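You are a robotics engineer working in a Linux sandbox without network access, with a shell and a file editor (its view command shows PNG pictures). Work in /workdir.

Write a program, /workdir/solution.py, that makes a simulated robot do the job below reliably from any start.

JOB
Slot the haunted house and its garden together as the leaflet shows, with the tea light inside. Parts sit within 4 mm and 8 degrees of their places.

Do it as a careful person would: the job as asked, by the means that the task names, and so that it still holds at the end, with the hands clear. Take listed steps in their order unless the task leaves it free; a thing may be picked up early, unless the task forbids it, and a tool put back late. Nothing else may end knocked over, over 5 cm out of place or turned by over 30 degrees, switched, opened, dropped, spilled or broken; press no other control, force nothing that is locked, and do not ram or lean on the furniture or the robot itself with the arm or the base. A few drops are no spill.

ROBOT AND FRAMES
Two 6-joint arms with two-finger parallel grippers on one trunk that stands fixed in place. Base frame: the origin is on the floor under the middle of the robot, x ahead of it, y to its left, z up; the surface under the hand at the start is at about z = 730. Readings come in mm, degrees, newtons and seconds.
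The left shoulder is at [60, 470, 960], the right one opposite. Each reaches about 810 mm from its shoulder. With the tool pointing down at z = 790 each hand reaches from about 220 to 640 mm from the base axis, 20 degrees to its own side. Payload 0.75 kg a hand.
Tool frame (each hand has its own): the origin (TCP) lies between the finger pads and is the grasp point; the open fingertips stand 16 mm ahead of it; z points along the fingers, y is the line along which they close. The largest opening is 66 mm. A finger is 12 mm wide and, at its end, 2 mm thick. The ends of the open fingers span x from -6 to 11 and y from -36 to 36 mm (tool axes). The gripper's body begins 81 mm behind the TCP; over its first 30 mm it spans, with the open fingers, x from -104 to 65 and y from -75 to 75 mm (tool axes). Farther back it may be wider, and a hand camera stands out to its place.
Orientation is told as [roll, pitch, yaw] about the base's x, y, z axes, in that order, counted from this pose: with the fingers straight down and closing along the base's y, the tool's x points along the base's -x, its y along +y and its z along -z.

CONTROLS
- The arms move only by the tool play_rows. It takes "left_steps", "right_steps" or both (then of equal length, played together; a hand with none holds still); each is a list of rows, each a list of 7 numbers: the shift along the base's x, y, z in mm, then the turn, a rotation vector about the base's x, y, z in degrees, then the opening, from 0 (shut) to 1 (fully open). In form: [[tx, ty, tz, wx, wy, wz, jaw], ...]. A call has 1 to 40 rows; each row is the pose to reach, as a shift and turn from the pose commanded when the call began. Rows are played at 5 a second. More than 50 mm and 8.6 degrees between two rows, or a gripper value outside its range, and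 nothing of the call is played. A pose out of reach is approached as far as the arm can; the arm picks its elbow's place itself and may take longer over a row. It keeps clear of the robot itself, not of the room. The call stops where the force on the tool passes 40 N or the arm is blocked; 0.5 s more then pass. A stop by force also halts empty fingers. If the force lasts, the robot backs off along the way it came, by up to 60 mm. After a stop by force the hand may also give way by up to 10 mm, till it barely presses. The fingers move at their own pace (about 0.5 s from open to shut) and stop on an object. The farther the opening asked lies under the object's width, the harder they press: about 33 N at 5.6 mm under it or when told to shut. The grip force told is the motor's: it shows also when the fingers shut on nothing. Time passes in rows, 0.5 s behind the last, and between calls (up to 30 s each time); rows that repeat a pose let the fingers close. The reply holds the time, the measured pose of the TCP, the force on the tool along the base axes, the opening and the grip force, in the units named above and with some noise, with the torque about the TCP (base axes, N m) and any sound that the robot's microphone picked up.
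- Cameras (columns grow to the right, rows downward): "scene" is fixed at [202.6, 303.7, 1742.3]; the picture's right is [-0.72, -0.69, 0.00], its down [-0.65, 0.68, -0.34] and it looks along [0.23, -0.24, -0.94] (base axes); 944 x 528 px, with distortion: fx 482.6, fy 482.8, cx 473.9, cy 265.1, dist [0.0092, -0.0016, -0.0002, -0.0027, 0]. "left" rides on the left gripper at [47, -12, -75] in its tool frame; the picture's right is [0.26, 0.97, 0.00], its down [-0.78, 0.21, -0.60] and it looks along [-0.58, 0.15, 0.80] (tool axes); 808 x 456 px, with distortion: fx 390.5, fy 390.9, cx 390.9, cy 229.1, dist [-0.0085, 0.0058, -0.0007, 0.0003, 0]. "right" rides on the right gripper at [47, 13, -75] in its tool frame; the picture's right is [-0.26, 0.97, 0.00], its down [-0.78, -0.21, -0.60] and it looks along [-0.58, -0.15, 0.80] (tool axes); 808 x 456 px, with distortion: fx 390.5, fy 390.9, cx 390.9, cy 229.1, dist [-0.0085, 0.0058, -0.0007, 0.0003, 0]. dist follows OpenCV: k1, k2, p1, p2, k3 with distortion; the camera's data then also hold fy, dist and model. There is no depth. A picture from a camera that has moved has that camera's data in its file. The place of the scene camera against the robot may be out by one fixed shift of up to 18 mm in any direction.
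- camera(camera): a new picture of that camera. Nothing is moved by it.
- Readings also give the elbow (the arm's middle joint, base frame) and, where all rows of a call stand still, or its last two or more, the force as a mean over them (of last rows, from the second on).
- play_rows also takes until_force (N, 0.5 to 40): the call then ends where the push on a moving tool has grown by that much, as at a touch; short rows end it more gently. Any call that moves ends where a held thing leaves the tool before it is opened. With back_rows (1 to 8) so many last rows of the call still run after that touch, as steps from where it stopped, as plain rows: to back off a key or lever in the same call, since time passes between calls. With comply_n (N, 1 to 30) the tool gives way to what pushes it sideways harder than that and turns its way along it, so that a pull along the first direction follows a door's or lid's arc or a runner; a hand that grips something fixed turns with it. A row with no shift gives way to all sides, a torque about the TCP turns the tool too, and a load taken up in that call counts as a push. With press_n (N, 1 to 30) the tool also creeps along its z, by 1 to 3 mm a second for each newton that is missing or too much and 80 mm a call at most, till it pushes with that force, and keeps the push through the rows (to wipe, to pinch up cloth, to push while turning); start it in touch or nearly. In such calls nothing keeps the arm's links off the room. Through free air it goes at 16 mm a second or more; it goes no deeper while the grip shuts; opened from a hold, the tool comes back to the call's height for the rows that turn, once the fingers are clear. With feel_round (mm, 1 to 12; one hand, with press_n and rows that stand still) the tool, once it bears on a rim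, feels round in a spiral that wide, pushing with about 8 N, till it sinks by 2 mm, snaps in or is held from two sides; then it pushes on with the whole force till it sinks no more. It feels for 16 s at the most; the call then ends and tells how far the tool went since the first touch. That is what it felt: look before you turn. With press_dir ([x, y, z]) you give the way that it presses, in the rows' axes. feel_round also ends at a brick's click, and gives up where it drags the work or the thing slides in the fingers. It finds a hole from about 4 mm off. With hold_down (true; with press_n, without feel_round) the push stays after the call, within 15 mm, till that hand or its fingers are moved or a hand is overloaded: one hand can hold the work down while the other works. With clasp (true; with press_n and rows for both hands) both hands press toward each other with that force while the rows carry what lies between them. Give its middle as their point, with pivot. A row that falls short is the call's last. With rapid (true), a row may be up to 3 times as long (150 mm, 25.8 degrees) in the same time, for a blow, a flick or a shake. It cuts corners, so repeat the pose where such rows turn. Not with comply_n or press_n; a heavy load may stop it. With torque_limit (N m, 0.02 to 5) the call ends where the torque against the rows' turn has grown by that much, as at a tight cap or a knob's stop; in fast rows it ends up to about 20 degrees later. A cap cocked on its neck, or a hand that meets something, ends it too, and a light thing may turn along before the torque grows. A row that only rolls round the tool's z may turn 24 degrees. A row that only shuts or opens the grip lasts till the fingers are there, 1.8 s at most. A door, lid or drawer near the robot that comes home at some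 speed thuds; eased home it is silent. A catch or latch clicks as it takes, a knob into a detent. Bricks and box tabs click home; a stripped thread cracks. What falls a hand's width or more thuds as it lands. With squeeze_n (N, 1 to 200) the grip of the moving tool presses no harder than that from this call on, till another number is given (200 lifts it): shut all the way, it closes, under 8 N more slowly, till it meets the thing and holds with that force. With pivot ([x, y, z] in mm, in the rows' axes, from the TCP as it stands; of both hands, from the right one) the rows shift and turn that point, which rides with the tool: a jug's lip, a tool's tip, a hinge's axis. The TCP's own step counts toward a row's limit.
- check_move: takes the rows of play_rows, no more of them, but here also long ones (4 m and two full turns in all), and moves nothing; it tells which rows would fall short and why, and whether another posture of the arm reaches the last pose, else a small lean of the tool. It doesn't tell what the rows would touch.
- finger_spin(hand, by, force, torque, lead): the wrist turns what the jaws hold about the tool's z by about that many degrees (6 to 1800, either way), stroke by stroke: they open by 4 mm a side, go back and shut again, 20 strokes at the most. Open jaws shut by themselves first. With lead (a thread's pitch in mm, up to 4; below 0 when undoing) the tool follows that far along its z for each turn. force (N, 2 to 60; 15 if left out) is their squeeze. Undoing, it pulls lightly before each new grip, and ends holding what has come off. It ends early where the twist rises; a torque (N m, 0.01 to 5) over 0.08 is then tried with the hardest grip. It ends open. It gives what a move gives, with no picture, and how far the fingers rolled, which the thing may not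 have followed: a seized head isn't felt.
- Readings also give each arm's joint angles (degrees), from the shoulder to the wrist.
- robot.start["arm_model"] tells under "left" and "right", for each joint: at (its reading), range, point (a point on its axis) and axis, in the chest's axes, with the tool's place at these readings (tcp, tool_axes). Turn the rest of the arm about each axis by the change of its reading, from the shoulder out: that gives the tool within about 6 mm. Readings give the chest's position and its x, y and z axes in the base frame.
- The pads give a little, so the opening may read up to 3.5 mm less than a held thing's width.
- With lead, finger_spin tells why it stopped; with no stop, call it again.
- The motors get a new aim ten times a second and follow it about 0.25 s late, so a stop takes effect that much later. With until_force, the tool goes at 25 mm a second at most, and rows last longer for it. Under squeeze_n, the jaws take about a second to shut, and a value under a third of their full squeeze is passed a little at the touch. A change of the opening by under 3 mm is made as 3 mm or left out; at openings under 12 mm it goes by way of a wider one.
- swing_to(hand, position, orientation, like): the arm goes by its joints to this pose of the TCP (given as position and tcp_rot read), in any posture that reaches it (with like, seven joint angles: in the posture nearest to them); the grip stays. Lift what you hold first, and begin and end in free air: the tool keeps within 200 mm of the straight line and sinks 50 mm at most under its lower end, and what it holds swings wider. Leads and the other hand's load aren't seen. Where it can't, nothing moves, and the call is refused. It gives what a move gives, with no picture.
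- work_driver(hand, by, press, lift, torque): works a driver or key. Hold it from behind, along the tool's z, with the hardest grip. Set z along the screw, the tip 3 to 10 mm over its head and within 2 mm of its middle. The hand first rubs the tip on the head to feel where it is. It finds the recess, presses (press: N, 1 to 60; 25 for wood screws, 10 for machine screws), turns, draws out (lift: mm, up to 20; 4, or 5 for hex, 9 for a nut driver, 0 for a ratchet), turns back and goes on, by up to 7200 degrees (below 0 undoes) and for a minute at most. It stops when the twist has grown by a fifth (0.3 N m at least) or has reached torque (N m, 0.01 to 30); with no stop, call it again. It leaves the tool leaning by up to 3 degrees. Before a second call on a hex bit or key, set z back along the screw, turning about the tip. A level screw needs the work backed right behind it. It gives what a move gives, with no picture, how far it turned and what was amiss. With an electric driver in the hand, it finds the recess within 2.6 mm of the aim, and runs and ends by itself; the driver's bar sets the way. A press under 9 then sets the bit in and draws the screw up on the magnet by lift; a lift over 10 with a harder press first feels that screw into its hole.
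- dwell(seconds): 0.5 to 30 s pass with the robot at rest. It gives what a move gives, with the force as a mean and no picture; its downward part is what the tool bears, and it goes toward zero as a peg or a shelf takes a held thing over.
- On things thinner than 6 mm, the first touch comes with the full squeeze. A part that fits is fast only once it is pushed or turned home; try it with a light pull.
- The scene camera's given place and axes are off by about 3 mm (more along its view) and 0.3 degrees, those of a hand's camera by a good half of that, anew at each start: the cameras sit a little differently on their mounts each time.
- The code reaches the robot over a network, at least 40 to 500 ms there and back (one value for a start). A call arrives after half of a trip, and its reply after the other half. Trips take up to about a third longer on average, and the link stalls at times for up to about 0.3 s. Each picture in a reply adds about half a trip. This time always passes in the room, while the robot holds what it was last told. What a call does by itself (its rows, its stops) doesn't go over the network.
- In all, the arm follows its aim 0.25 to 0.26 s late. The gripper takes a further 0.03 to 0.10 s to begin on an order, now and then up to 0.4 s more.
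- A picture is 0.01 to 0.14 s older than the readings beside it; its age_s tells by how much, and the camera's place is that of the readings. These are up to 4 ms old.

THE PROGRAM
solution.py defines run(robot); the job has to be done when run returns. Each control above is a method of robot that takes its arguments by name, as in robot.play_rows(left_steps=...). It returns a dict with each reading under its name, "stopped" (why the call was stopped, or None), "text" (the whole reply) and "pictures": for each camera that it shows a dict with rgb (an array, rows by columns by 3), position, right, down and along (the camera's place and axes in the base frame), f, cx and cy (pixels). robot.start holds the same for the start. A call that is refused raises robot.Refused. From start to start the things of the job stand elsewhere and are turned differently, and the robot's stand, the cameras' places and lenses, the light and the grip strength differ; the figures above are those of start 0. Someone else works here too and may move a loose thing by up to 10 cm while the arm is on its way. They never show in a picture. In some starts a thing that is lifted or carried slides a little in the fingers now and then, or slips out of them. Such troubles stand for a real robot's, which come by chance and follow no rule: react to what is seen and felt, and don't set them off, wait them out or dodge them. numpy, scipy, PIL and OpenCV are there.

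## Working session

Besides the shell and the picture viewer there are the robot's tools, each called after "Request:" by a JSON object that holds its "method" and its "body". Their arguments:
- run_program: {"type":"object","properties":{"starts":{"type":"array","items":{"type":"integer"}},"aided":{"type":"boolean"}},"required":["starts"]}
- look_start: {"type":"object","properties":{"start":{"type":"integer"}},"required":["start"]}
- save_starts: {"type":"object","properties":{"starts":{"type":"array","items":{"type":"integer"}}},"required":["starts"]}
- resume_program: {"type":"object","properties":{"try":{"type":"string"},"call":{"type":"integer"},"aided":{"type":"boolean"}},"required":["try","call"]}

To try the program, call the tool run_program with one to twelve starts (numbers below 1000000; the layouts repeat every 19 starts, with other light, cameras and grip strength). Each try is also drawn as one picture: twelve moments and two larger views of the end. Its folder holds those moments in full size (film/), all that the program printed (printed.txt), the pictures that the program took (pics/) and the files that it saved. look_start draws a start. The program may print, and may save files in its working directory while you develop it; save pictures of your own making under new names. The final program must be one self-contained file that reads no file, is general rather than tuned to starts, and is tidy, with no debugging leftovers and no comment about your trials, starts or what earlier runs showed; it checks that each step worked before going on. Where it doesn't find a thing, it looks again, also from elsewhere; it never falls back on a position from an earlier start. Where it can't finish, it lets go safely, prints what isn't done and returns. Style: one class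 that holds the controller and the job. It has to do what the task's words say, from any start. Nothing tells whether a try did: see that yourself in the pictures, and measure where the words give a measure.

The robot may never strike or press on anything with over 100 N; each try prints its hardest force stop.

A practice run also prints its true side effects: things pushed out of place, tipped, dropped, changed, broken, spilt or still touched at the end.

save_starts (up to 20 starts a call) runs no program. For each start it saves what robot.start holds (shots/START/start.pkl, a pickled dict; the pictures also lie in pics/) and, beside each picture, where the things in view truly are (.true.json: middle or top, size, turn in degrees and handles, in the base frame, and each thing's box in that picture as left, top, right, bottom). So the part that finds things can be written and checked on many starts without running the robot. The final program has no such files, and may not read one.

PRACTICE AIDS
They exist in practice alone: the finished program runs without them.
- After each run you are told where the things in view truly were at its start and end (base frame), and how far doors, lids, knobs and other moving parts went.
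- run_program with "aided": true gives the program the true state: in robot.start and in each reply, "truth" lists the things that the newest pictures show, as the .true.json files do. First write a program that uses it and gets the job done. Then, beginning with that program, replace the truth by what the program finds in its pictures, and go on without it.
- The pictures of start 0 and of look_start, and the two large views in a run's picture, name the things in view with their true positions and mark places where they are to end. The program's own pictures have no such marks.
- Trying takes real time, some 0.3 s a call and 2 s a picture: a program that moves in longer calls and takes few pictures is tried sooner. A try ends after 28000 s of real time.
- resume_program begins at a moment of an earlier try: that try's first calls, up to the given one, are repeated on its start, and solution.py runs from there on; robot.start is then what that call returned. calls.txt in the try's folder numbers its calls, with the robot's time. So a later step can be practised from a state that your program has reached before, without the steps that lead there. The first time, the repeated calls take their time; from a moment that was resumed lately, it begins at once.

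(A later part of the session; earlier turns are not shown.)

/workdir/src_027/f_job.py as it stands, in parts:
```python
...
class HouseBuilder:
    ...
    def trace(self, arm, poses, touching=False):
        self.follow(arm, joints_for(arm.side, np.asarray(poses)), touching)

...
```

Request:
{"method": "run_program", "body": {"starts": [57,59,64,65,69,75,77,78,80,82,85,91]}}

```text
start 57: the program ran to its end; ended at 1397 s after 548 calls; force stops 0; side effects: house bat is still touched; picture: runs/027_start57/film.png
truly, at the start (base frame, mm): garden base middle [457.0, 50.0, 745.0], turned 12.0 degrees; door wall middle [615.0, 280.0, 804.0], turned -90.0 degrees; window wall middle [615.0, 407.0, 804.0], turned -90.0 degrees; side wall middle [550.0, 280.0, 772.0], turned -90.0 degrees; side wall middle [550.0, 407.0, 772.0], turned -90.0 degrees; black tree middle [615.0, -190.0, 797.0], turned -90.0 degrees; brown tree middle [616.0, -305.0, 792.0], turned -90.0 degrees; card ghost middle [550.0, -190.0, 775.0], turned -90.0 degrees; card pumpkin middle [490.0, -315.0, 767.0], turned -90.0 degrees; gravestone middle [490.0, -170.0, 768.0], turned -90.0 degrees; gravestone middle [490.0, -240.0, 768.0], turned -90.0 degrees; fence middle [490.0, 280.0, 763.0], turned -90.0 degrees; fence middle [490.0, 407.0, 763.0], turned -90.0 degrees; card bat middle [550.0, -290.0, 763.0], turned -90.0 degrees; tea light middle [367.0, -142.0, 756.0], turned 148.0 degrees; roof middle [387.0, 355.0, 781.0], turned 22.0 degrees
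truly, at the end (base frame, mm): garden base middle [434.0, 43.0, 745.0], turned 4.0 degrees; door wall middle [418.0, 45.0, 804.0], turned 4.0 degrees; window wall middle [415.0, 114.0, 804.0], turned 4.0 degrees; side wall middle [458.0, 83.0, 782.0], turned -87.0 degrees; side wall middle [375.0, 77.0, 782.0], turned 93.0 degrees; black tree middle [614.0, -190.0, 797.0], turned -90.0 degrees; brown tree middle [613.0, -305.0, 792.0], turned -90.0 degrees; card ghost middle [549.0, -190.0, 775.0], turned -90.0 degrees; card pumpkin middle [488.0, -315.0, 767.0], turned -90.0 degrees; gravestone middle [489.0, -170.0, 768.0], turned -90.0 degrees; gravestone middle [489.0, -240.0, 768.0], turned -90.0 degrees; fence middle [489.0, 280.0, 763.0], turned -90.0 degrees; fence middle [489.0, 407.0, 763.0], turned -90.0 degrees; card bat middle [417.0, 110.0, 922.0], turned -171.0 degrees; roof middle [417.0, 67.0, 849.0], turned -177.0 degrees; tower middle [302.0, -263.0, 796.0], turned -9.0 degrees
At the bat: the bat is nowhere to be seen.
At the bat: the bat doesn't go home.
At the bat: the roof is nowhere to be seen.
At the bat: the bat isn't seen over the roof.
FAIL too many mishaps
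6 set 1397.4 cpu 181

start 59: the program ran to its end; ended at 2219 s after 848 calls; force stops 0; side effects: none; picture: runs/027_start59/film.png
truly, at the start (base frame, mm): garden base middle [508.0, -53.0, 745.0], turned -92.0 degrees; door wall middle [645.0, 178.0, 804.0], turned -92.0 degrees; window wall middle [649.0, 305.0, 804.0], turned -92.0 degrees; side wall middle [580.0, 180.0, 772.0], turned -92.0 degrees; side wall middle [584.0, 307.0, 772.0], turned -92.0 degrees; black tree middle [631.0, -292.0, 797.0], turned -92.0 degrees; brown tree middle [628.0, -407.0, 792.0], turned -92.0 degrees; card ghost middle [566.0, -290.0, 775.0], turned -92.0 degrees; card pumpkin middle [502.0, -413.0, 767.0], turned -92.0 degrees; gravestone middle [506.0, -268.0, 768.0], turned -92.0 degrees; gravestone middle [504.0, -338.0, 768.0], turned -92.0 degrees; fence middle [520.0, 181.0, 763.0], turned -92.0 degrees; fence middle [524.0, 308.0, 763.0], turned -92.0 degrees; card bat middle [563.0, -390.0, 763.0], turned -92.0 degrees; tea light middle [387.0, -255.0, 756.0], turned 16.0 degrees; roof middle [410.0, 288.0, 781.0], turned 50.0 degrees
truly, at the end (base frame, mm): garden base middle [485.0, -69.0, 745.0], turned -82.0 degrees; door wall middle [488.0, -54.0, 804.0], turned -82.0 degrees; window wall middle [555.0, -45.0, 804.0], turned -82.0 degrees; side wall middle [527.0, -91.0, 783.0], turned -172.0 degrees; side wall middle [516.0, -8.0, 782.0], turned -172.0 degrees; black tree middle [551.0, -159.0, 797.0], turned -82.0 degrees; brown tree middle [551.0, -160.0, 802.0], turned -172.0 degrees; card ghost middle [431.0, 42.0, 775.0], turned -82.0 degrees; card pumpkin middle [439.0, -13.0, 767.0], turned 98.0 degrees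; gravestone middle [464.0, -190.0, 768.0], turned -82.0 degrees; gravestone middle [456.0, -130.0, 768.0], turned 98.0 degrees; fence middle [416.0, -165.0, 763.0], turned -82.0 degrees; fence middle [391.0, 13.0, 763.0], turned 98.0 degrees; card bat middle [536.0, -48.0, 903.0], turned -82.0 degrees; tea light middle [521.0, -50.0, 764.0], turned 99.0 degrees; roof middle [536.0, -47.0, 849.0], turned 98.0 degrees
At the gravestone: the gravestone doesn't go home.
At the gravestone: the gravestone doesn't go home.
At the ghost: the ghost doesn't go home.
At the roof: no grasp takes the roof to its place.
At the roof: no grasp takes the roof to its place.
At the roof: no grasp takes the roof to its place.
At the roof: no grasp takes the roof to its place.
FAIL too many mishaps
15 set 2219.0 cpu 182

start 64: the program ran to its end; ended at 2517 s after 980 calls; force stops 0; side effects: house tree2 is still touched; picture: runs/027_start64/film.png
truly, at the start (base frame, mm): garden base middle [481.0, -12.0, 745.0], turned 91.0 degrees; door wall middle [585.0, 230.0, 804.0], turned -90.0 degrees; window wall middle [585.0, 357.0, 804.0], turned -90.0 degrees; side wall middle [520.0, 230.0, 772.0], turned -90.0 degrees; side wall middle [520.0, 357.0, 772.0], turned -90.0 degrees; black tree middle [582.0, -240.0, 797.0], turned -90.0 degrees; brown tree middle [582.0, -355.0, 792.0], turned -90.0 degrees; card ghost middle [517.0, -240.0, 775.0], turned -90.0 degrees; card pumpkin middle [456.0, -365.0, 767.0], turned -90.0 degrees; gravestone middle [457.0, -220.0, 768.0], turned -90.0 degrees; gravestone middle [456.0, -290.0, 768.0], turned -90.0 degrees; fence middle [460.0, 230.0, 763.0], turned -90.0 degrees; fence middle [460.0, 357.0,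 763.0], turned -90.0 degrees; card bat middle [516.0, -340.0, 763.0], turned -90.0 degrees; tea light middle [291.0, -181.0, 756.0], turned 59.0 degrees; roof middle [319.0, 306.0, 781.0], turned -120.0 degrees
truly, at the end (base frame, mm): garden base middle [448.0, -15.0, 745.0], turned 88.0 degrees; door wall middle [444.0, -29.0, 804.0], turned -92.0 degrees; window wall middle [376.0, -27.0, 804.0], turned -92.0 degrees; side wall middle [411.0, 14.0, 782.0], turned -2.0 degrees; side wall middle [409.0, -70.0, 782.0], turned -2.0 degrees; black tree middle [372.0, 82.0, 798.0], turned -88.0 degrees; brown tree middle [399.0, 83.0, 920.0], turned 180.0 degrees; card ghost middle [517.0, -240.0, 775.0], turned -90.0 degrees; card pumpkin middle [455.0, -364.0, 767.0], turned -91.0 degrees; gravestone middle [457.0, -220.0, 768.0], turned -91.0 degrees; gravestone middle [456.0, -289.0, 768.0], turned -91.0 degrees; fence middle [460.0, 231.0, 763.0], turned -90.0 degrees; fence middle [460.0, 357.0, 763.0], turned -90.0 degrees; card bat middle [419.0, -28.0, 903.0], turned 90.0 degrees; roof middle [419.0, -28.0, 849.0], turned 88.0 degrees; tower middle [395.0, -129.0, 798.0], turned -2.0 degrees
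At the bat: the bat doesn't go home.
At the bat: the bat doesn't go home.
At the bat: the bat doesn't go home.
Looking the work over: the bat doesn't get to its place.
At the cap: the cap doesn't go home.
At the brown tree: the brown tree doesn't go home.
At the brown tree: the brown tree isn't seen over the black tree.
At the brown tree: the brown tree isn't seen over the black tree.
At the brown tree: the brown tree isn't seen over the black tree.
FAIL too many mishaps
10 set 2516.6 cpu 214

start 65: the program ran to its end; ended at 1913 s after 618 calls; force stops 0; side effects: house pumpkin is still touched; house roof is still touched; picture: runs/027_start65/film.png
truly, at the start (base frame, mm): garden base middle [449.0, 15.0, 745.0], turned -177.0 degrees; door wall middle [615.0, 280.0, 804.0], turned -90.0 degrees; window wall middle [615.0, 407.0, 804.0], turned -90.0 degrees; side wall middle [550.0, 280.0, 772.0], turned -90.0 degrees; side wall middle [550.0, 407.0, 772.0], turned -90.0 degrees; black tree middle [615.0, -190.0, 797.0], turned -90.0 degrees; brown tree middle [616.0, -305.0, 792.0], turned -90.0 degrees; card ghost middle [550.0, -190.0, 775.0], turned -90.0 degrees; card pumpkin middle [490.0, -315.0, 767.0], turned -90.0 degrees; gravestone middle [490.0, -170.0, 768.0], turned -90.0 degrees; gravestone middle [490.0, -240.0, 768.0], turned -90.0 degrees; fence middle [490.0, 280.0, 763.0], turned -90.0 degrees; fence middle [490.0, 407.0, 763.0], turned -90.0 degrees; card bat middle [550.0, -290.0, 763.0], turned -90.0 degrees; tea light middle [301.0, -173.0, 756.0], turned 103.0 degrees; roof middle [363.0, 410.0, 781.0], turned -29.0 degrees
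truly, at the end (base frame, mm): garden base middle [414.0, 37.0, 745.0], turned -177.0 degrees; door wall middle [427.0, 33.0, 806.0], turned 3.0 degrees; window wall middle [433.0, -35.0, 804.0], turned 3.0 degrees; side wall middle [389.0, -3.0, 783.0], turned -85.0 degrees; side wall middle [473.0, 2.0, 786.0], turned -84.0 degrees; black tree middle [320.0, -20.0, 797.0], turned -177.0 degrees; brown tree middle [320.0, -20.0, 802.0], turned -86.0 degrees; card ghost middle [547.0, -192.0, 775.0], turned -90.0 degrees; card pumpkin middle [496.0, 88.0, 782.0], turned -173.0 degrees; gravestone middle [297.0, 69.0, 768.0], turned -177.0 degrees; gravestone middle [356.0, 72.0, 768.0], turned -177.0 degrees; fence middle [491.0, 280.0, 763.0], turned -90.0 degrees; fence middle [490.0, 407.0, 763.0], turned -90.0 degrees; card bat middle [429.0, 10.0, 909.0], turned -166.0 degrees; tea light middle [432.0, 0.0, 764.0], turned -178.0 degrees; roof middle [433.0, 1.0, 856.0], turned 14.0 degrees
At the black tree: the black tree doesn't go home.
At the pumpkin: the left arm finds no free way.
At the pumpkin: no grasp takes the pumpkin to its place.
At the pumpkin: the left arm finds no free way.
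At the pumpkin: the pumpkin doesn't go home.
FAIL too many mishaps
13 set 1911.6 cpu 119

start 69: the program ran to its end; ended at 1487 s after 596 calls; force stops 0; side effects: house stone1 is still touched; picture: runs/027_start69/film.png
truly, at the start (base frame, mm): garden base middle [476.0, 48.0, 745.0], turned -93.0 degrees; door wall middle [618.0, 276.0, 804.0], turned -93.0 degrees; window wall middle [625.0, 403.0, 804.0], turned -93.0 degrees; side wall middle [553.0, 279.0, 772.0], turned -93.0 degrees; side wall middle [560.0, 406.0, 772.0], turned -93.0 degrees; black tree middle [594.0, -194.0, 797.0], turned -93.0 degrees; brown tree middle [589.0, -308.0, 792.0], turned -93.0 degrees; card ghost middle [529.0, -190.0, 775.0], turned -93.0 degrees; gravestone middle [470.0, -167.0, 768.0], turned -93.0 degrees; gravestone middle [467.0, -237.0, 768.0], turned -93.0 degrees; fence middle [494.0, 282.0, 763.0], turned -93.0 degrees; fence middle [500.0, 409.0, 763.0], turned -93.0 degrees; card bat middle [524.0, -290.0, 763.0], turned -93.0 degrees; tea light middle [328.0, -12.0, 756.0], turned -45.0 degrees; roof middle [387.0, 437.0, 781.0], turned -46.0 degrees; tower middle [314.0, -272.0, 796.0], turned 48.0 degrees
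truly, at the end (base frame, mm): garden base middle [446.0, 48.0, 745.0], turned -88.0 degrees; door wall middle [450.0, 63.0, 804.0], turned -89.0 degrees; window wall middle [517.0, 65.0, 804.0], turned -89.0 degrees; side wall middle [485.0, 21.0, 782.0], turned 1.0 degrees; side wall middle [483.0, 106.0, 782.0], turned -178.0 degrees; black tree middle [501.0, -49.0, 797.0], turned -88.0 degrees; brown tree middle [500.0, -48.0, 802.0], turned -176.0 degrees; card ghost middle [519.0, -191.0, 775.0], turned -92.0 degrees; card pumpkin middle [455.0, -313.0, 767.0], turned -92.0 degrees; gravestone middle [413.0, -69.0, 768.0], turned -87.0 degrees; gravestone middle [410.0, -9.0, 768.0], turned 92.0 degrees; fence middle [493.0, 283.0, 763.0], turned -93.0 degrees; fence middle [500.0, 410.0, 763.0], turned -93.0 degrees; card bat middle [485.0, 63.0, 903.0], turned -89.0 degrees; roof middle [485.0, 64.0, 849.0], turned 92.0 degrees; tower middle [493.0, 165.0, 798.0], turned 2.0 degrees
At the gravestone: the gravestone doesn't go home.
At the gravestone: the gravestone doesn't go home.
At the gravestone: the gravestone doesn't go home.
At the gravestone: the gravestone doesn't go home.
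FAIL too many mishaps
12 set 1487.0 cpu 126

start 75: the program ran to its end; ended at 1966 s after 709 calls; force stops 0; side effects: none; picture: runs/027_start75/film.png
truly, at the start (base frame, mm): garden base middle [475.0, -109.0, 745.0], turned -91.0 degrees; door wall middle [609.0, 124.0, 804.0], turned -91.0 degrees; window wall middle [610.0, 251.0, 804.0], turned -91.0 degrees; side wall middle [544.0, 125.0, 772.0], turned -91.0 degrees; side wall middle [545.0, 252.0, 772.0], turned -91.0 degrees; black tree middle [602.0, -345.0, 797.0], turned -91.0 degrees; brown tree middle [602.0, -460.0, 792.0], turned -91.0 degrees; card ghost middle [537.0, -345.0, 775.0], turned -91.0 degrees; card pumpkin middle [475.0, -469.0, 767.0], turned -91.0 degrees; gravestone middle [477.0, -324.0, 768.0], turned -91.0 degrees; gravestone middle [477.0, -394.0, 768.0], turned -91.0 degrees; fence middle [484.0, 126.0, 763.0], turned -91.0 degrees; fence middle [485.0, 253.0, 763.0], turned -91.0 degrees; card bat middle [536.0, -445.0, 763.0], turned -91.0 degrees; tea light middle [290.0, -285.0, 756.0], turned -132.0 degrees; roof middle [395.0, 298.0, 776.0], turned 92.0 degrees
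truly, at the end (base frame, mm): garden base middle [440.0, -106.0, 745.0], turned -78.0 degrees; door wall middle [439.0, -91.0, 804.0], turned -78.0 degrees; window wall middle [506.0, -76.0, 804.0], turned -78.0 degrees; side wall middle [482.0, -124.0, 782.0], turned -168.0 degrees; side wall middle [464.0, -42.0, 782.0], turned -168.0 degrees; black tree middle [511.0, -190.0, 797.0], turned -78.0 degrees; brown tree middle [512.0, -190.0, 802.0], turned -168.0 degrees; card ghost middle [377.0, 1.0, 775.0], turned -78.0 degrees; card pumpkin middle [389.0, -54.0, 767.0], turned -78.0 degrees; gravestone middle [427.0, -227.0, 768.0], turned 102.0 degrees; gravestone middle [414.0, -169.0, 768.0], turned -78.0 degrees; fence middle [378.0, -206.0, 763.0], turned -78.0 degrees; fence middle [339.0, -31.0, 763.0], turned 102.0 degrees; card bat middle [473.0, -83.0, 903.0], turned 102.0 degrees; tea light middle [474.0, -84.0, 764.0], turned 13.0 degrees; roof middle [473.0, -84.0, 849.0], turned -78.0 degrees
At the roof: no grasp takes the roof to its place.
All parts are in their places.
17 set 1965.6 cpu 170

start 77: the program ran to its end; ended at 1676 s after 664 calls; force stops 0; side effects: none; picture: runs/027_start77/film.png
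truly, at the start (base frame, mm): garden base middle [430.0, 42.0, 745.0], turned -90.0 degrees; door wall middle [560.0, 276.0, 804.0], turned -90.0 degrees; window wall middle [560.0, 403.0, 804.0], turned -90.0 degrees; side wall middle [495.0, 277.0, 772.0], turned -90.0 degrees; side wall middle [495.0, 404.0, 772.0], turned -90.0 degrees; black tree middle [559.0, -194.0, 797.0], turned -90.0 degrees; brown tree middle [560.0, -309.0, 792.0], turned -90.0 degrees; card ghost middle [494.0, -193.0, 775.0], turned -90.0 degrees; gravestone middle [434.0, -173.0, 768.0], turned -90.0 degrees; gravestone middle [434.0, -243.0, 768.0], turned -90.0 degrees; fence middle [435.0, 277.0, 763.0], turned -90.0 degrees; fence middle [435.0, 404.0, 763.0], turned -90.0 degrees; card bat middle [494.0, -293.0, 763.0], turned -90.0 degrees; tea light middle [281.0, -13.0, 756.0], turned 29.0 degrees; roof middle [306.0, 295.0, 781.0], turned -64.0 degrees; tower middle [356.0, -281.0, 796.0], turned 100.0 degrees
truly, at the end (base frame, mm): garden base middle [424.0, 43.0, 745.0], turned -90.0 degrees; door wall middle [429.0, 58.0, 804.0], turned -90.0 degrees; window wall middle [496.0, 59.0, 804.0], turned 90.0 degrees; side wall middle [463.0, 16.0, 782.0], turned -179.0 degrees; side wall middle [462.0, 100.0, 782.0], turned -179.0 degrees; black tree middle [477.0, -55.0, 797.0], turned -90.0 degrees; brown tree middle [477.0, -54.0, 802.0], turned -179.0 degrees; card ghost middle [385.0, 161.0, 775.0], turned -90.0 degrees; card pumpkin middle [385.0, 105.0, 767.0], turned 90.0 degrees; gravestone middle [387.0, -73.0, 768.0], turned -90.0 degrees; gravestone middle [386.0, -13.0, 768.0], turned 90.0 degrees; fence middle [343.0, -43.0, 763.0], turned -89.0 degrees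; fence middle [342.0, 137.0, 763.0], turned 90.0 degrees; card bat middle [465.0, 58.0, 903.0], turned -89.0 degrees; roof middle [465.0, 58.0, 849.0], turned 91.0 degrees; tower middle [474.0, 159.0, 798.0], turned 90.0 degrees
At the pumpkin: the pumpkin doesn't go home.
All parts are in their places.
17 set 1675.8 cpu 147

start 78: the program ran to its end; ended at 1719 s after 615 calls; force stops 0; side effects: house bat is still touched; picture: runs/027_start78/film.png
truly, at the start (base frame, mm): garden base middle [508.0, -53.0, 745.0], turned -92.0 degrees; door wall middle [645.0, 178.0, 804.0], turned -92.0 degrees; window wall middle [649.0, 305.0, 804.0], turned -92.0 degrees; side wall middle [580.0, 180.0, 772.0], turned -92.0 degrees; side wall middle [584.0, 307.0, 772.0], turned -92.0 degrees; black tree middle [631.0, -292.0, 797.0], turned -92.0 degrees; brown tree middle [628.0, -407.0, 792.0], turned -92.0 degrees; card ghost middle [566.0, -290.0, 775.0], turned -92.0 degrees; card pumpkin middle [502.0, -413.0, 767.0], turned -92.0 degrees; gravestone middle [506.0, -268.0, 768.0], turned -92.0 degrees; gravestone middle [504.0, -338.0, 768.0], turned -92.0 degrees; fence middle [520.0, 181.0, 763.0], turned -92.0 degrees; fence middle [524.0, 308.0, 763.0], turned -92.0 degrees; card bat middle [563.0, -390.0, 763.0], turned -92.0 degrees; tea light middle [387.0, -255.0, 756.0], turned 16.0 degrees; roof middle [410.0, 288.0, 781.0], turned 50.0 degrees
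truly, at the end (base frame, mm): garden base middle [482.0, -70.0, 745.0], turned -80.0 degrees; door wall middle [484.0, -54.0, 804.0], turned -80.0 degrees; side wall middle [524.0, -89.0, 782.0], turned -170.0 degrees; side wall middle [509.0, -7.0, 782.0], turned 10.0 degrees; black tree middle [632.0, -292.0, 797.0], turned -92.0 degrees; brown tree middle [627.0, -407.0, 792.0], turned -92.0 degrees; card ghost middle [567.0, -290.0, 775.0], turned -92.0 degrees; card pumpkin middle [503.0, -413.0, 767.0], turned -92.0 degrees; gravestone middle [507.0, -268.0, 768.0], turned -92.0 degrees; gravestone middle [505.0, -338.0, 768.0], turned -92.0 degrees; fence middle [530.0, 185.0, 763.0], turned -77.0 degrees; fence middle [501.0, 308.0, 763.0], turned -77.0 degrees; card bat middle [520.0, -54.0, 963.0], turned -81.0 degrees; roof middle [521.0, -47.0, 849.0], turned 100.0 degrees; tower middle [319.0, -432.0, 796.0], turned 93.0 degrees; spire middle [396.0, -324.0, 774.0], turned -119.0 degrees
At the side wall: the side wall doesn't go home.
At the bat: the bat isn't seen over the roof.
At the bat: the right arm doesn't reach that far.
At the bat: the roof is nowhere to be seen.
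At the bat: the roof is nowhere to be seen.
FAIL too many mishaps
6 set 1719.0 cpu 238

start 80: the program ran to its end; ended at 1679 s after 618 calls; force stops 0; side effects: none; picture: runs/027_start80/film.png
truly, at the start (base frame, mm): garden base middle [438.0, -6.0, 745.0], turned -88.0 degrees; door wall middle [561.0, 232.0, 804.0], turned -88.0 degrees; window wall middle [558.0, 359.0, 804.0], turned -88.0 degrees; side wall middle [496.0, 231.0, 772.0], turned -88.0 degrees; side wall middle [493.0, 357.0, 772.0], turned -88.0 degrees; black tree middle [575.0, -237.0, 797.0], turned -88.0 degrees; brown tree middle [579.0, -352.0, 792.0], turned -88.0 degrees; card ghost middle [510.0, -239.0, 775.0], turned -88.0 degrees; card pumpkin middle [454.0, -366.0, 767.0], turned -88.0 degrees; gravestone middle [450.0, -221.0, 768.0], turned -88.0 degrees; gravestone middle [452.0, -291.0, 768.0], turned -88.0 degrees; fence middle [436.0, 229.0, 763.0], turned -88.0 degrees; fence middle [433.0, 356.0, 763.0], turned -88.0 degrees; card bat middle [513.0, -339.0, 763.0], turned -88.0 degrees; tea light middle [295.0, -91.0, 756.0], turned -110.0 degrees; roof middle [319.0, 291.0, 781.0], turned 42.0 degrees
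truly, at the end (base frame, mm): garden base middle [403.0, -28.0, 745.0], turned -76.0 degrees; door wall middle [403.0, -12.0, 804.0], turned -76.0 degrees; window wall middle [468.0, 5.0, 804.0], turned -76.0 degrees; side wall middle [446.0, -44.0, 782.0], turned 14.0 degrees; side wall middle [425.0, 37.0, 782.0], turned -166.0 degrees; black tree middle [477.0, -110.0, 797.0], turned -76.0 degrees; brown tree middle [477.0, -110.0, 802.0], turned -166.0 degrees; card ghost middle [337.0, 78.0, 775.0], turned -76.0 degrees; card pumpkin middle [350.0, 23.0, 767.0], turned -75.0 degrees; gravestone middle [395.0, -150.0, 768.0], turned -76.0 degrees; gravestone middle [380.0, -91.0, 768.0], turned -76.0 degrees; fence middle [344.0, -131.0, 763.0], turned -75.0 degrees; fence middle [300.0, 44.0, 763.0], turned 104.0 degrees; card bat middle [436.0, -3.0, 903.0], turned 104.0 degrees; roof middle [436.0, -3.0, 849.0], turned -76.0 degrees; tower middle [423.0, 98.0, 798.0], turned 14.0 degrees
All parts are in their places.
17 set 1678.7 cpu 146

start 82: the program ran to its end; ended at 2453 s after 1024 calls; force stops 0; side effects: none; picture: runs/027_start82/film.png
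truly, at the start (base frame, mm): garden base middle [468.0, -105.0, 745.0], turned -89.0 degrees; door wall middle [595.0, 131.0, 804.0], turned -89.0 degrees; window wall middle [593.0, 258.0, 804.0], turned -89.0 degrees; side wall middle [530.0, 130.0, 772.0], turned -89.0 degrees; side wall middle [528.0, 257.0, 772.0], turned -89.0 degrees; black tree middle [601.0, -339.0, 797.0], turned -89.0 degrees; brown tree middle [603.0, -454.0, 792.0], turned -89.0 degrees; card ghost middle [536.0, -340.0, 775.0], turned -89.0 degrees; card pumpkin middle [477.0, -465.0, 767.0], turned -89.0 degrees; gravestone middle [475.0, -320.0, 768.0], turned -89.0 degrees; gravestone middle [476.0, -390.0, 768.0], turned -89.0 degrees; fence middle [470.0, 130.0, 763.0], turned -89.0 degrees; fence middle [468.0, 257.0, 763.0], turned -89.0 degrees; card bat middle [537.0, -440.0, 763.0], turned -89.0 degrees; tea light middle [417.0, -315.0, 756.0], turned -104.0 degrees; roof middle [345.0, 187.0, 781.0], turned 39.0 degrees
truly, at the end (base frame, mm): garden base middle [431.0, -101.0, 745.0], turned -77.0 degrees; door wall middle [432.0, -85.0, 804.0], turned -77.0 degrees; window wall middle [498.0, -69.0, 804.0], turned -77.0 degrees; side wall middle [475.0, -118.0, 782.0], turned -167.0 degrees; black tree middle [504.0, -184.0, 797.0], turned -77.0 degrees; brown tree middle [505.0, -183.0, 802.0], turned -167.0 degrees; gravestone middle [421.0, -222.0, 768.0], turned 103.0 degrees; gravestone middle [407.0, -164.0, 768.0], turned -76.0 degrees; fence middle [371.0, -202.0, 763.0], turned -77.0 degrees; fence middle [329.0, -28.0, 763.0], turned 103.0 degrees; card bat middle [468.0, -76.0, 903.0], turned 103.0 degrees; roof middle [468.0, -76.0, 849.0], turned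 103.0 degrees; spire middle [453.0, 24.0, 881.0], turned 14.0 degrees; winding peg middle [560.0, 528.0, 761.0], turned -90.0 degrees; spool spindle middle [605.0, 528.0, 790.0], turned -90.0 degrees; winding peg middle [515.0, 528.0, 761.0], turned -90.0 degrees
At the fence: the right arm finds no free way.
At the bat: the bat is nowhere to be seen.
At the bat: the bat is nowhere to be seen.
At the bat: the bat is nowhere to be seen.
At the bat: the bat is nowhere to be seen.
At the bat: the bat is nowhere to be seen.
At the bat: the bat is nowhere to be seen.
FAIL too many mishaps
16 set 2452.9 cpu 304

start 85: the program ran to its end; ended at 2107 s after 806 calls; force stops 0; side effects: none; picture: runs/027_start85/film.png
truly, at the start (base frame, mm): garden base middle [460.0, -20.0, 745.0], turned 175.0 degrees; door wall middle [615.0, 230.0, 804.0], turned -90.0 degrees; window wall middle [615.0, 357.0, 804.0], turned -90.0 degrees; side wall middle [550.0, 230.0, 772.0], turned -90.0 degrees; side wall middle [550.0, 357.0, 772.0], turned -90.0 degrees; black tree middle [615.0, -240.0, 797.0], turned -90.0 degrees; brown tree middle [616.0, -355.0, 792.0], turned -90.0 degrees; card ghost middle [550.0, -240.0, 775.0], turned -90.0 degrees; card pumpkin middle [490.0, -365.0, 767.0], turned -90.0 degrees; gravestone middle [490.0, -220.0, 768.0], turned -90.0 degrees; gravestone middle [490.0, -290.0, 768.0], turned -90.0 degrees; fence middle [490.0, 230.0, 763.0], turned -90.0 degrees; fence middle [490.0, 357.0, 763.0], turned -90.0 degrees; card bat middle [550.0, -340.0, 763.0], turned -90.0 degrees; tea light middle [322.0, -213.0, 756.0], turned -131.0 degrees; roof middle [377.0, 335.0, 781.0], turned -69.0 degrees
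truly, at the end (base frame, mm): garden base middle [427.0, -3.0, 745.0], turned 175.0 degrees; door wall middle [442.0, -7.0, 804.0], turned -5.0 degrees; window wall middle [437.0, -75.0, 804.0], turned -5.0 degrees; side wall middle [397.0, -38.0, 782.0], turned -94.0 degrees; side wall middle [481.0, -45.0, 782.0], turned -95.0 degrees; black tree middle [325.0, -47.0, 797.0], turned 176.0 degrees; brown tree middle [325.0, -46.0, 802.0], turned -95.0 degrees; card ghost middle [548.0, 25.0, 775.0], turned -5.0 degrees; card pumpkin middle [492.0, 30.0, 767.0], turned -5.0 degrees; gravestone middle [315.0, 45.0, 768.0], turned 175.0 degrees; gravestone middle [374.0, 40.0, 768.0], turned 175.0 degrees; fence middle [349.0, 85.0, 763.0], turned -5.0 degrees; fence middle [529.0, 71.0, 763.0], turned 176.0 degrees; card bat middle [439.0, -40.0, 903.0], turned -4.0 degrees; tea light middle [440.0, -42.0, 764.0], turned 89.0 degrees; roof middle [439.0, -40.0, 849.0], turned -4.0 degrees
At the cap: the cap isn't seen over the tower.
At the bat: the bat is nowhere to be seen.
All parts are in their places.
17 set 2106.6 cpu 201

start 91: the program ran to its end; ended at 1550 s after 631 calls; force stops 0; side effects: none; picture: runs/027_start91/film.png
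truly, at the start (base frame, mm): garden base middle [482.0, 50.0, 745.0], turned -91.0 degrees; door wall middle [614.0, 283.0, 804.0], turned -91.0 degrees; window wall middle [616.0, 410.0, 804.0], turned -91.0 degrees; side wall middle [549.0, 284.0, 772.0], turned -91.0 degrees; side wall middle [551.0, 411.0, 772.0], turned -91.0 degrees; black tree middle [609.0, -187.0, 797.0], turned -91.0 degrees; brown tree middle [608.0, -302.0, 792.0], turned -91.0 degrees; card ghost middle [544.0, -186.0, 775.0], turned -91.0 degrees; card pumpkin middle [482.0, -310.0, 767.0], turned -91.0 degrees; gravestone middle [484.0, -165.0, 768.0], turned -91.0 degrees; gravestone middle [483.0, -235.0, 768.0], turned -91.0 degrees; fence middle [489.0, 285.0, 763.0], turned -91.0 degrees; fence middle [491.0, 412.0, 763.0], turned -91.0 degrees; card bat middle [543.0, -286.0, 763.0], turned -91.0 degrees; tea light middle [341.0, -166.0, 756.0], turned -19.0 degrees; roof middle [347.0, 341.0, 781.0], turned -107.0 degrees
truly, at the end (base frame, mm): garden base middle [454.0, 67.0, 745.0], turned -87.0 degrees; door wall middle [457.0, 82.0, 804.0], turned -87.0 degrees; window wall middle [524.0, 86.0, 804.0], turned -87.0 degrees; side wall middle [493.0, 42.0, 783.0], turned 3.0 degrees; side wall middle [488.0, 126.0, 783.0], turned -177.0 degrees; black tree middle [512.0, -28.0, 797.0], turned -86.0 degrees; brown tree middle [512.0, -28.0, 802.0], turned -177.0 degrees; card ghost middle [409.0, 182.0, 775.0], turned -87.0 degrees; card pumpkin middle [412.0, 126.0, 767.0], turned -86.0 degrees; gravestone middle [423.0, -52.0, 768.0], turned -87.0 degrees; gravestone middle [419.0, 9.0, 768.0], turned -87.0 degrees; fence middle [377.0, -23.0, 763.0], turned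 -87.0 degrees; fence middle [366.0, 157.0, 763.0], turned 94.0 degrees; card bat middle [491.0, 84.0, 903.0], turned -87.0 degrees; roof middle [491.0, 84.0, 849.0], turned 93.0 degrees; tower middle [497.0, 186.0, 798.0], turned 93.0 degrees
All parts are in their places.
17 set 1549.8 cpu 150
```

```bash
cd /workdir; cat > dev/nests.py <<'E'
import sys,re,glob
for d in sorted(glob.glob('/workdir/runs/%s_*'%sys.argv[1])):
    L=[re.sub(r' +',' ',l).replace('[ ','[').replace(' ]',']').strip() for l in open(d+'/trace.txt',errors='ignore')]
    task='';out=[];cur=None
    for l in L:
        m=re.search(r'TASK (\d+) (.*) cpu',l)
        if m: task=m.group(1)+' '+m.group(2)
        if '> seat' in l: cur=[task,re.search(r'seat (\w+)',l).group(1),[]];out.append(cur)
        if cur is None: continue
        if '> nest' in l or '> feel_in' in l: cur[2].append('N')
        if 'since the first touch' in l or 'it sank' in l or ('ODD play_rows' in l and 'stopped' in l): cur[2].append('F+' if 'it sank' in l else 'F!' if "'stopped'" in l else 'F-')
        if '> work_down' in l: cur[2].append('W')
        m=re.search(r' at \[(.*?)\]',l)
        if m:
            v=[float(x) for x in m.group(1).split()]
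            cur[2].append('(%.0f,%.0f,%.1f)'%tuple(v[:3]) if cur[2] and cur[2][-1]=='N' else '%.1f'%v[2])
    print('==',d[-11:])
    for t,a,s in out:
        if s.count('N')>1 or s.count('W')>1 or len(sys.argv)>2: print('  ',t,a[0],' '.join(s))
E
python3 dev/nests.py 027 | cut -c1-220
```

```text
== 027_start57
   1 window wall l N (-1,-2,9.1) F+ N (1,-0,7.3) W 0.3
   6 bat r N (2,-3,8.1) F- N (-1,-1,6.9) W 6.7 N (-0,-3,-1.1) W -1.0
   6 bat l N (0,-1,8.0) F- N (-0,-2,8.1) F- N (-0,-1,6.9) W 6.0 N (-0,1,4.1) W -8.3 N (0,-1,8.2) F- N (-0,0,5.3) W -3.9
== 027_start59
   5 roof r 14.9 W 3.3 0.0 W -0.3 W 0.6
   6 bat r N (-1,-1,6.8) W -1.7 W -1.7 W -0.7
   8 cap r N (0,-0,1.8) W 1.2 W 1.9
   12 gravestone r N (1,0,8.8) F- N (0,1,8.8) F- N (1,1,8.7) F- N (0,1,8.8) F- N (1,1,9.0) F- N (0,1,8.7) F-
   12 gravestone r N (-0,-1,8.6) F- N (1,1,8.6) F- N (1,2,8.5) F+ N (0,1,8.8) F- N (1,1,8.4) F- N (0,2,8.3) F-
   13 pumpkin r N (0,1,8.9) F- N (-0,-0,9.3) F+ W 0.1
   14 ghost r N (1,-1,6.3) W 5.8 N (1,0,9.3) F- W 5.6 N (0,-0,9.5) F- W 5.3 N (0,1,9.8) F- N (-10,-2,17.0) F+ N (-9,-3,14.9) F-
   14 ghost l N (0,-2,9.4) F+ N (-0,0,0.4) W 0.3
   15 fence l N (1,2,6.9) W 6.1 N (1,3,6.8) W -2.3
   16 fence r N (0,1,8.6) F+ N (-0,-1,4.1) W 0.3
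== 027_start64
   1 window wall l N (-1,1,8.7) F- N (-2,2,8.6) F- N (-0,2,5.4) W -0.0
   5 roof l 11.3 W 2.0 -0.3 W 0.1 W 0.3
   6 bat r N (-1,1,7.5) W 6.9 N (-1,1,8.6) F+ W 0.8 W -0.0 N (0,1,4.8) W -5.8 N (-1,0,7.9) F+ W 1.8 N (-1,-0,9.3) F+ W -6.3
   6 bat r W -0.1 W -0.0 W -1.4
   6 bat r N (-0,2,9.3) F- N (-1,1,9.1) F- N (-0,-1,4.1) W 0.5
   6 bat r W -0.2 N (-0,0,6.5) W -4.3 N (-1,1,8.3) F- N (0,0,6.6) W -0.4 N (0,0,6.4) W -3.0 N (0,2,8.2) F+ W 0.6
   6 bat r N (1,4,7.9) F- N (-0,4,7.6) F- N (-1,1,7.9) F+ W -0.7 W -1.0 N (1,4,7.5) F- N (-1,2,7.0) W 5.9
   6 bat r N (-1,2,7.7) F- N (0,2,7.7) F- N (-1,-0,3.3) W -1.1
   8 cap r N (-3,1,9.4) N (-3,-2,9.1) N (-2,-1,11.7) N (1,-4,8.6) N (-5,3,9.3) N (-4,-3,10.4)
   9 black tree r N (1,5,11.0) F- N (-0,2,11.5) F+ N (-1,2,11.2) F- N (1,5,10.5) F+ N (-0,-1,9.2) F+ W 0.8
   10 brown tree r 106.7 W 96.8 102.2 111.7 W 99.5 91.2 80.5 68.4 62.1 51.9 48.5 W 48.1 W 48.2 W 48.3 W 47.8
== 027_start65
   2 door wall l N (1,1,8.5) F+ W 0.8 W -0.8
   3 side wall l 67.2 W 61.7 58.0 W 52.6 43.2 35.4 25.8 15.2 4.5 1.1 W 0.9
   5 roof l 15.9 W 4.2 -0.1 W 0.6
   6 bat r N (1,-3,7.8) F- N (-3,-2,8.0) F- N (-1,-1,7.7) F- N (-1,-4,7.9) F- N (-0,-1,0.1) W -0.4
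   8 cap r N (-3,4,14.7) N (-1,1,3.9) W 0.7
   9 black tree r N (1,-1,9.5) F+ N (-1,0,9.4) F+ N (-0,1,9.2) F- N (2,2,9.3) F- N (0,0,9.4) F+ N (-0,0,9.4) F-
   10 brown tree r 106.6 W 96.0 85.2 73.7 61.8 54.4 54.7 W 42.5 32.2 22.4 10.7 0.6 0.8
   13 pumpkin l N (-1,3,9.1) F- N (-2,1,8.5) F- N (-1,1,8.1) F- W 1.9 W 5.9 N (8,3,10.2) F- N (13,5,15.1) F-
== 027_start69
   1 window wall l N (1,1,9.0) F+ W 1.2 W -0.2
   10 brown tree r 106.2 W 94.8 84.0 73.4 63.5 52.4 47.8 47.7 W 47.0 W 25.5 15.2 4.8 0.3
   11 gravestone r N (-1,-1,5.7) W 0.8 W 1.8
   12 gravestone r N (2,0,9.1) F- N (0,0,9.7) F+ N (5,0,9.8) F- N (2,0,9.8) F- N (2,0,10.3) F- N (2,-1,10.3) F+
   12 gravestone r N (2,1,2.9) W 1.3 N (3,-1,10.4) F+ W 1.3 N (2,2,4.1) W 1.8 N (3,-0,11.0) F+ W 2.0 N (3,-1,10.4) F+ N (2,2,4.4) W 1.6
   12 gravestone r N (2,2,5.0) W 2.4 N (2,-1,11.6) F+ W 2.5 N (1,2,4.7) W 2.3 N (1,2,5.5) W 2.5 N (2,-2,11.7) F- N (1,-0,10.9) F+
   12 gravestone r N (2,-0,10.4) F+ W 1.3 W 2.9 W 5.9 W 5.4 W 6.5 W 6.3
== 027_start75
   5 roof r 18.3 W 8.6 1.1 W 0.3
   6 bat r N (0,3,8.8) F- W -0.4 W 0.0 W -0.3
   13 pumpkin r N (-0,2,9.1) F- N (-1,0,5.2) W 0.1
   6 bat r W 0.1 W -1.1
== 027_start77
   8 cap l N (-0,-2,5.1) W 0.2 W 0.6
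   10 brown tree r 105.2 W 94.2 80.4 69.9 59.7 48.5 47.8 W 25.7 13.0 0.9 0.4
   11 gravestone r N (-0,-1,9.6) F+ W 0.3 W 1.3
   13 pumpkin l N (-1,-5,9.9) F+ N (-2,-1,8.1) F+ N (-1,-0,7.9) F+ N (-2,-1,8.1) F+ N (-1,-0,7.9) F+ N (-1,-1,8.0) F+
   16 fence l N (1,-2,9.2) F- N (0,2,9.2) F- N (-1,1,7.1) W 0.2
== 027_start78
   0 tea light r N (1,1,0.7) W 0.6 W 3.9 N (-2,2,3.3) N (-0,1,2.8) N (0,1,0.5) W 0.7
   3 side wall l 62.7 W 49.5 41.0 30.7 28.5 64.3 W 52.9 41.6 30.1 20.5 19.3 63.0 W 50.4 39.0 27.6 18.5 18.7 64.3 W 53.9 41.6 29.9 29.6 64.2 W 52.8 40.6 28.8 27.9 66.5 W 53.6 42.0 29.1 28.5
   5 roof r 18.4 W 9.7 3.0 1.0 W 2.3 W 1.4
   6 bat r N (2,1,15.4) F- W 7.3 N (3,3,8.8) F+ W -0.9 N (3,3,20.9) F+ W 8.1 N (4,2,8.2) F- N (2,2,8.9) F- N (2,2,8.8) F-
   6 bat r N (2,1,6.8) W 5.6 N (2,3,9.7) F- N (3,2,8.0) F+ W 6.0 N (3,2,9.1) F- N (1,-0,8.8) F- W
== 027_start80
   0 tea light l N (2,-1,4.0) N (2,-1,3.8) N (2,-1,3.9) N (0,-0,0.3) W 0.2
   3 side wall l 64.7 W 52.6 41.0 30.4 29.6 W 17.7 6.5 0.4
   6 bat r N (-2,-2,11.3) F- N (-1,1,7.9) F- N (-0,0,7.8) F- W -1.5
   7 tower r N (0,-3,9.9) N (-1,-1,9.9) N (-0,0,4.2) W 4.3
   11 gravestone r N (-1,-1,8.7) F- N (-2,0,8.8) F+ W -0.0
   13 pumpkin r N (0,-2,8.5) F- N (1,-1,8.8) F- N (1,-1,8.9) F+ W -0.4
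   15 fence l N (1,3,9.3) F- N (1,-2,12.8) F+ N (2,-1,14.5) F- N (1,-0,14.1) F- N (0,0,12.7) F+ W 3.6 W 0.9
== 027_start82
   2 door wall l N (-2,1,9.2) F- W 6.5 W 0.1
   4 side wall r 67.3 W 58.6 48.8 38.8 30.2 29.3 68.7 W 58.8 48.8 38.4 28.3 17.0 8.8 0.0 -1.2
   6 bat r N (-0,3,8.7) F- N (-0,2,7.9) F+ W -0.7
== 027_start85
   1 window wall l N (-1,-1,8.5) F+ W 1.2 W 0.1
   2 door wall l N (0,1,9.0) F- N (-0,0,8.5) F- N (-0,1,9.0) F- N (-0,-2,7.3) W 6.7 N (-1,0,8.6) F- N (-1,-2,7.1) W -0.4
   15 fence l N (-0,0,4.5) W -1.3 W 0.3
   16 fence l N (1,1,8.9) F+ N (2,-2,3.7) W 0.4
   6 bat r W -1.0 W -0.7 W -0.3
== 027_start91
   5 roof l 13.1 W 1.4 -0.3 W -0.2
   6 bat r N (0,-0,8.0) F+ W -0.7 W -1.8 W -0.8 W -0.3
   8 cap l N (1,1,3.1) W 0.9 W 0.3
   11 gravestone r N (-0,-1,8.2) F- W 0.3 W 1.8
```

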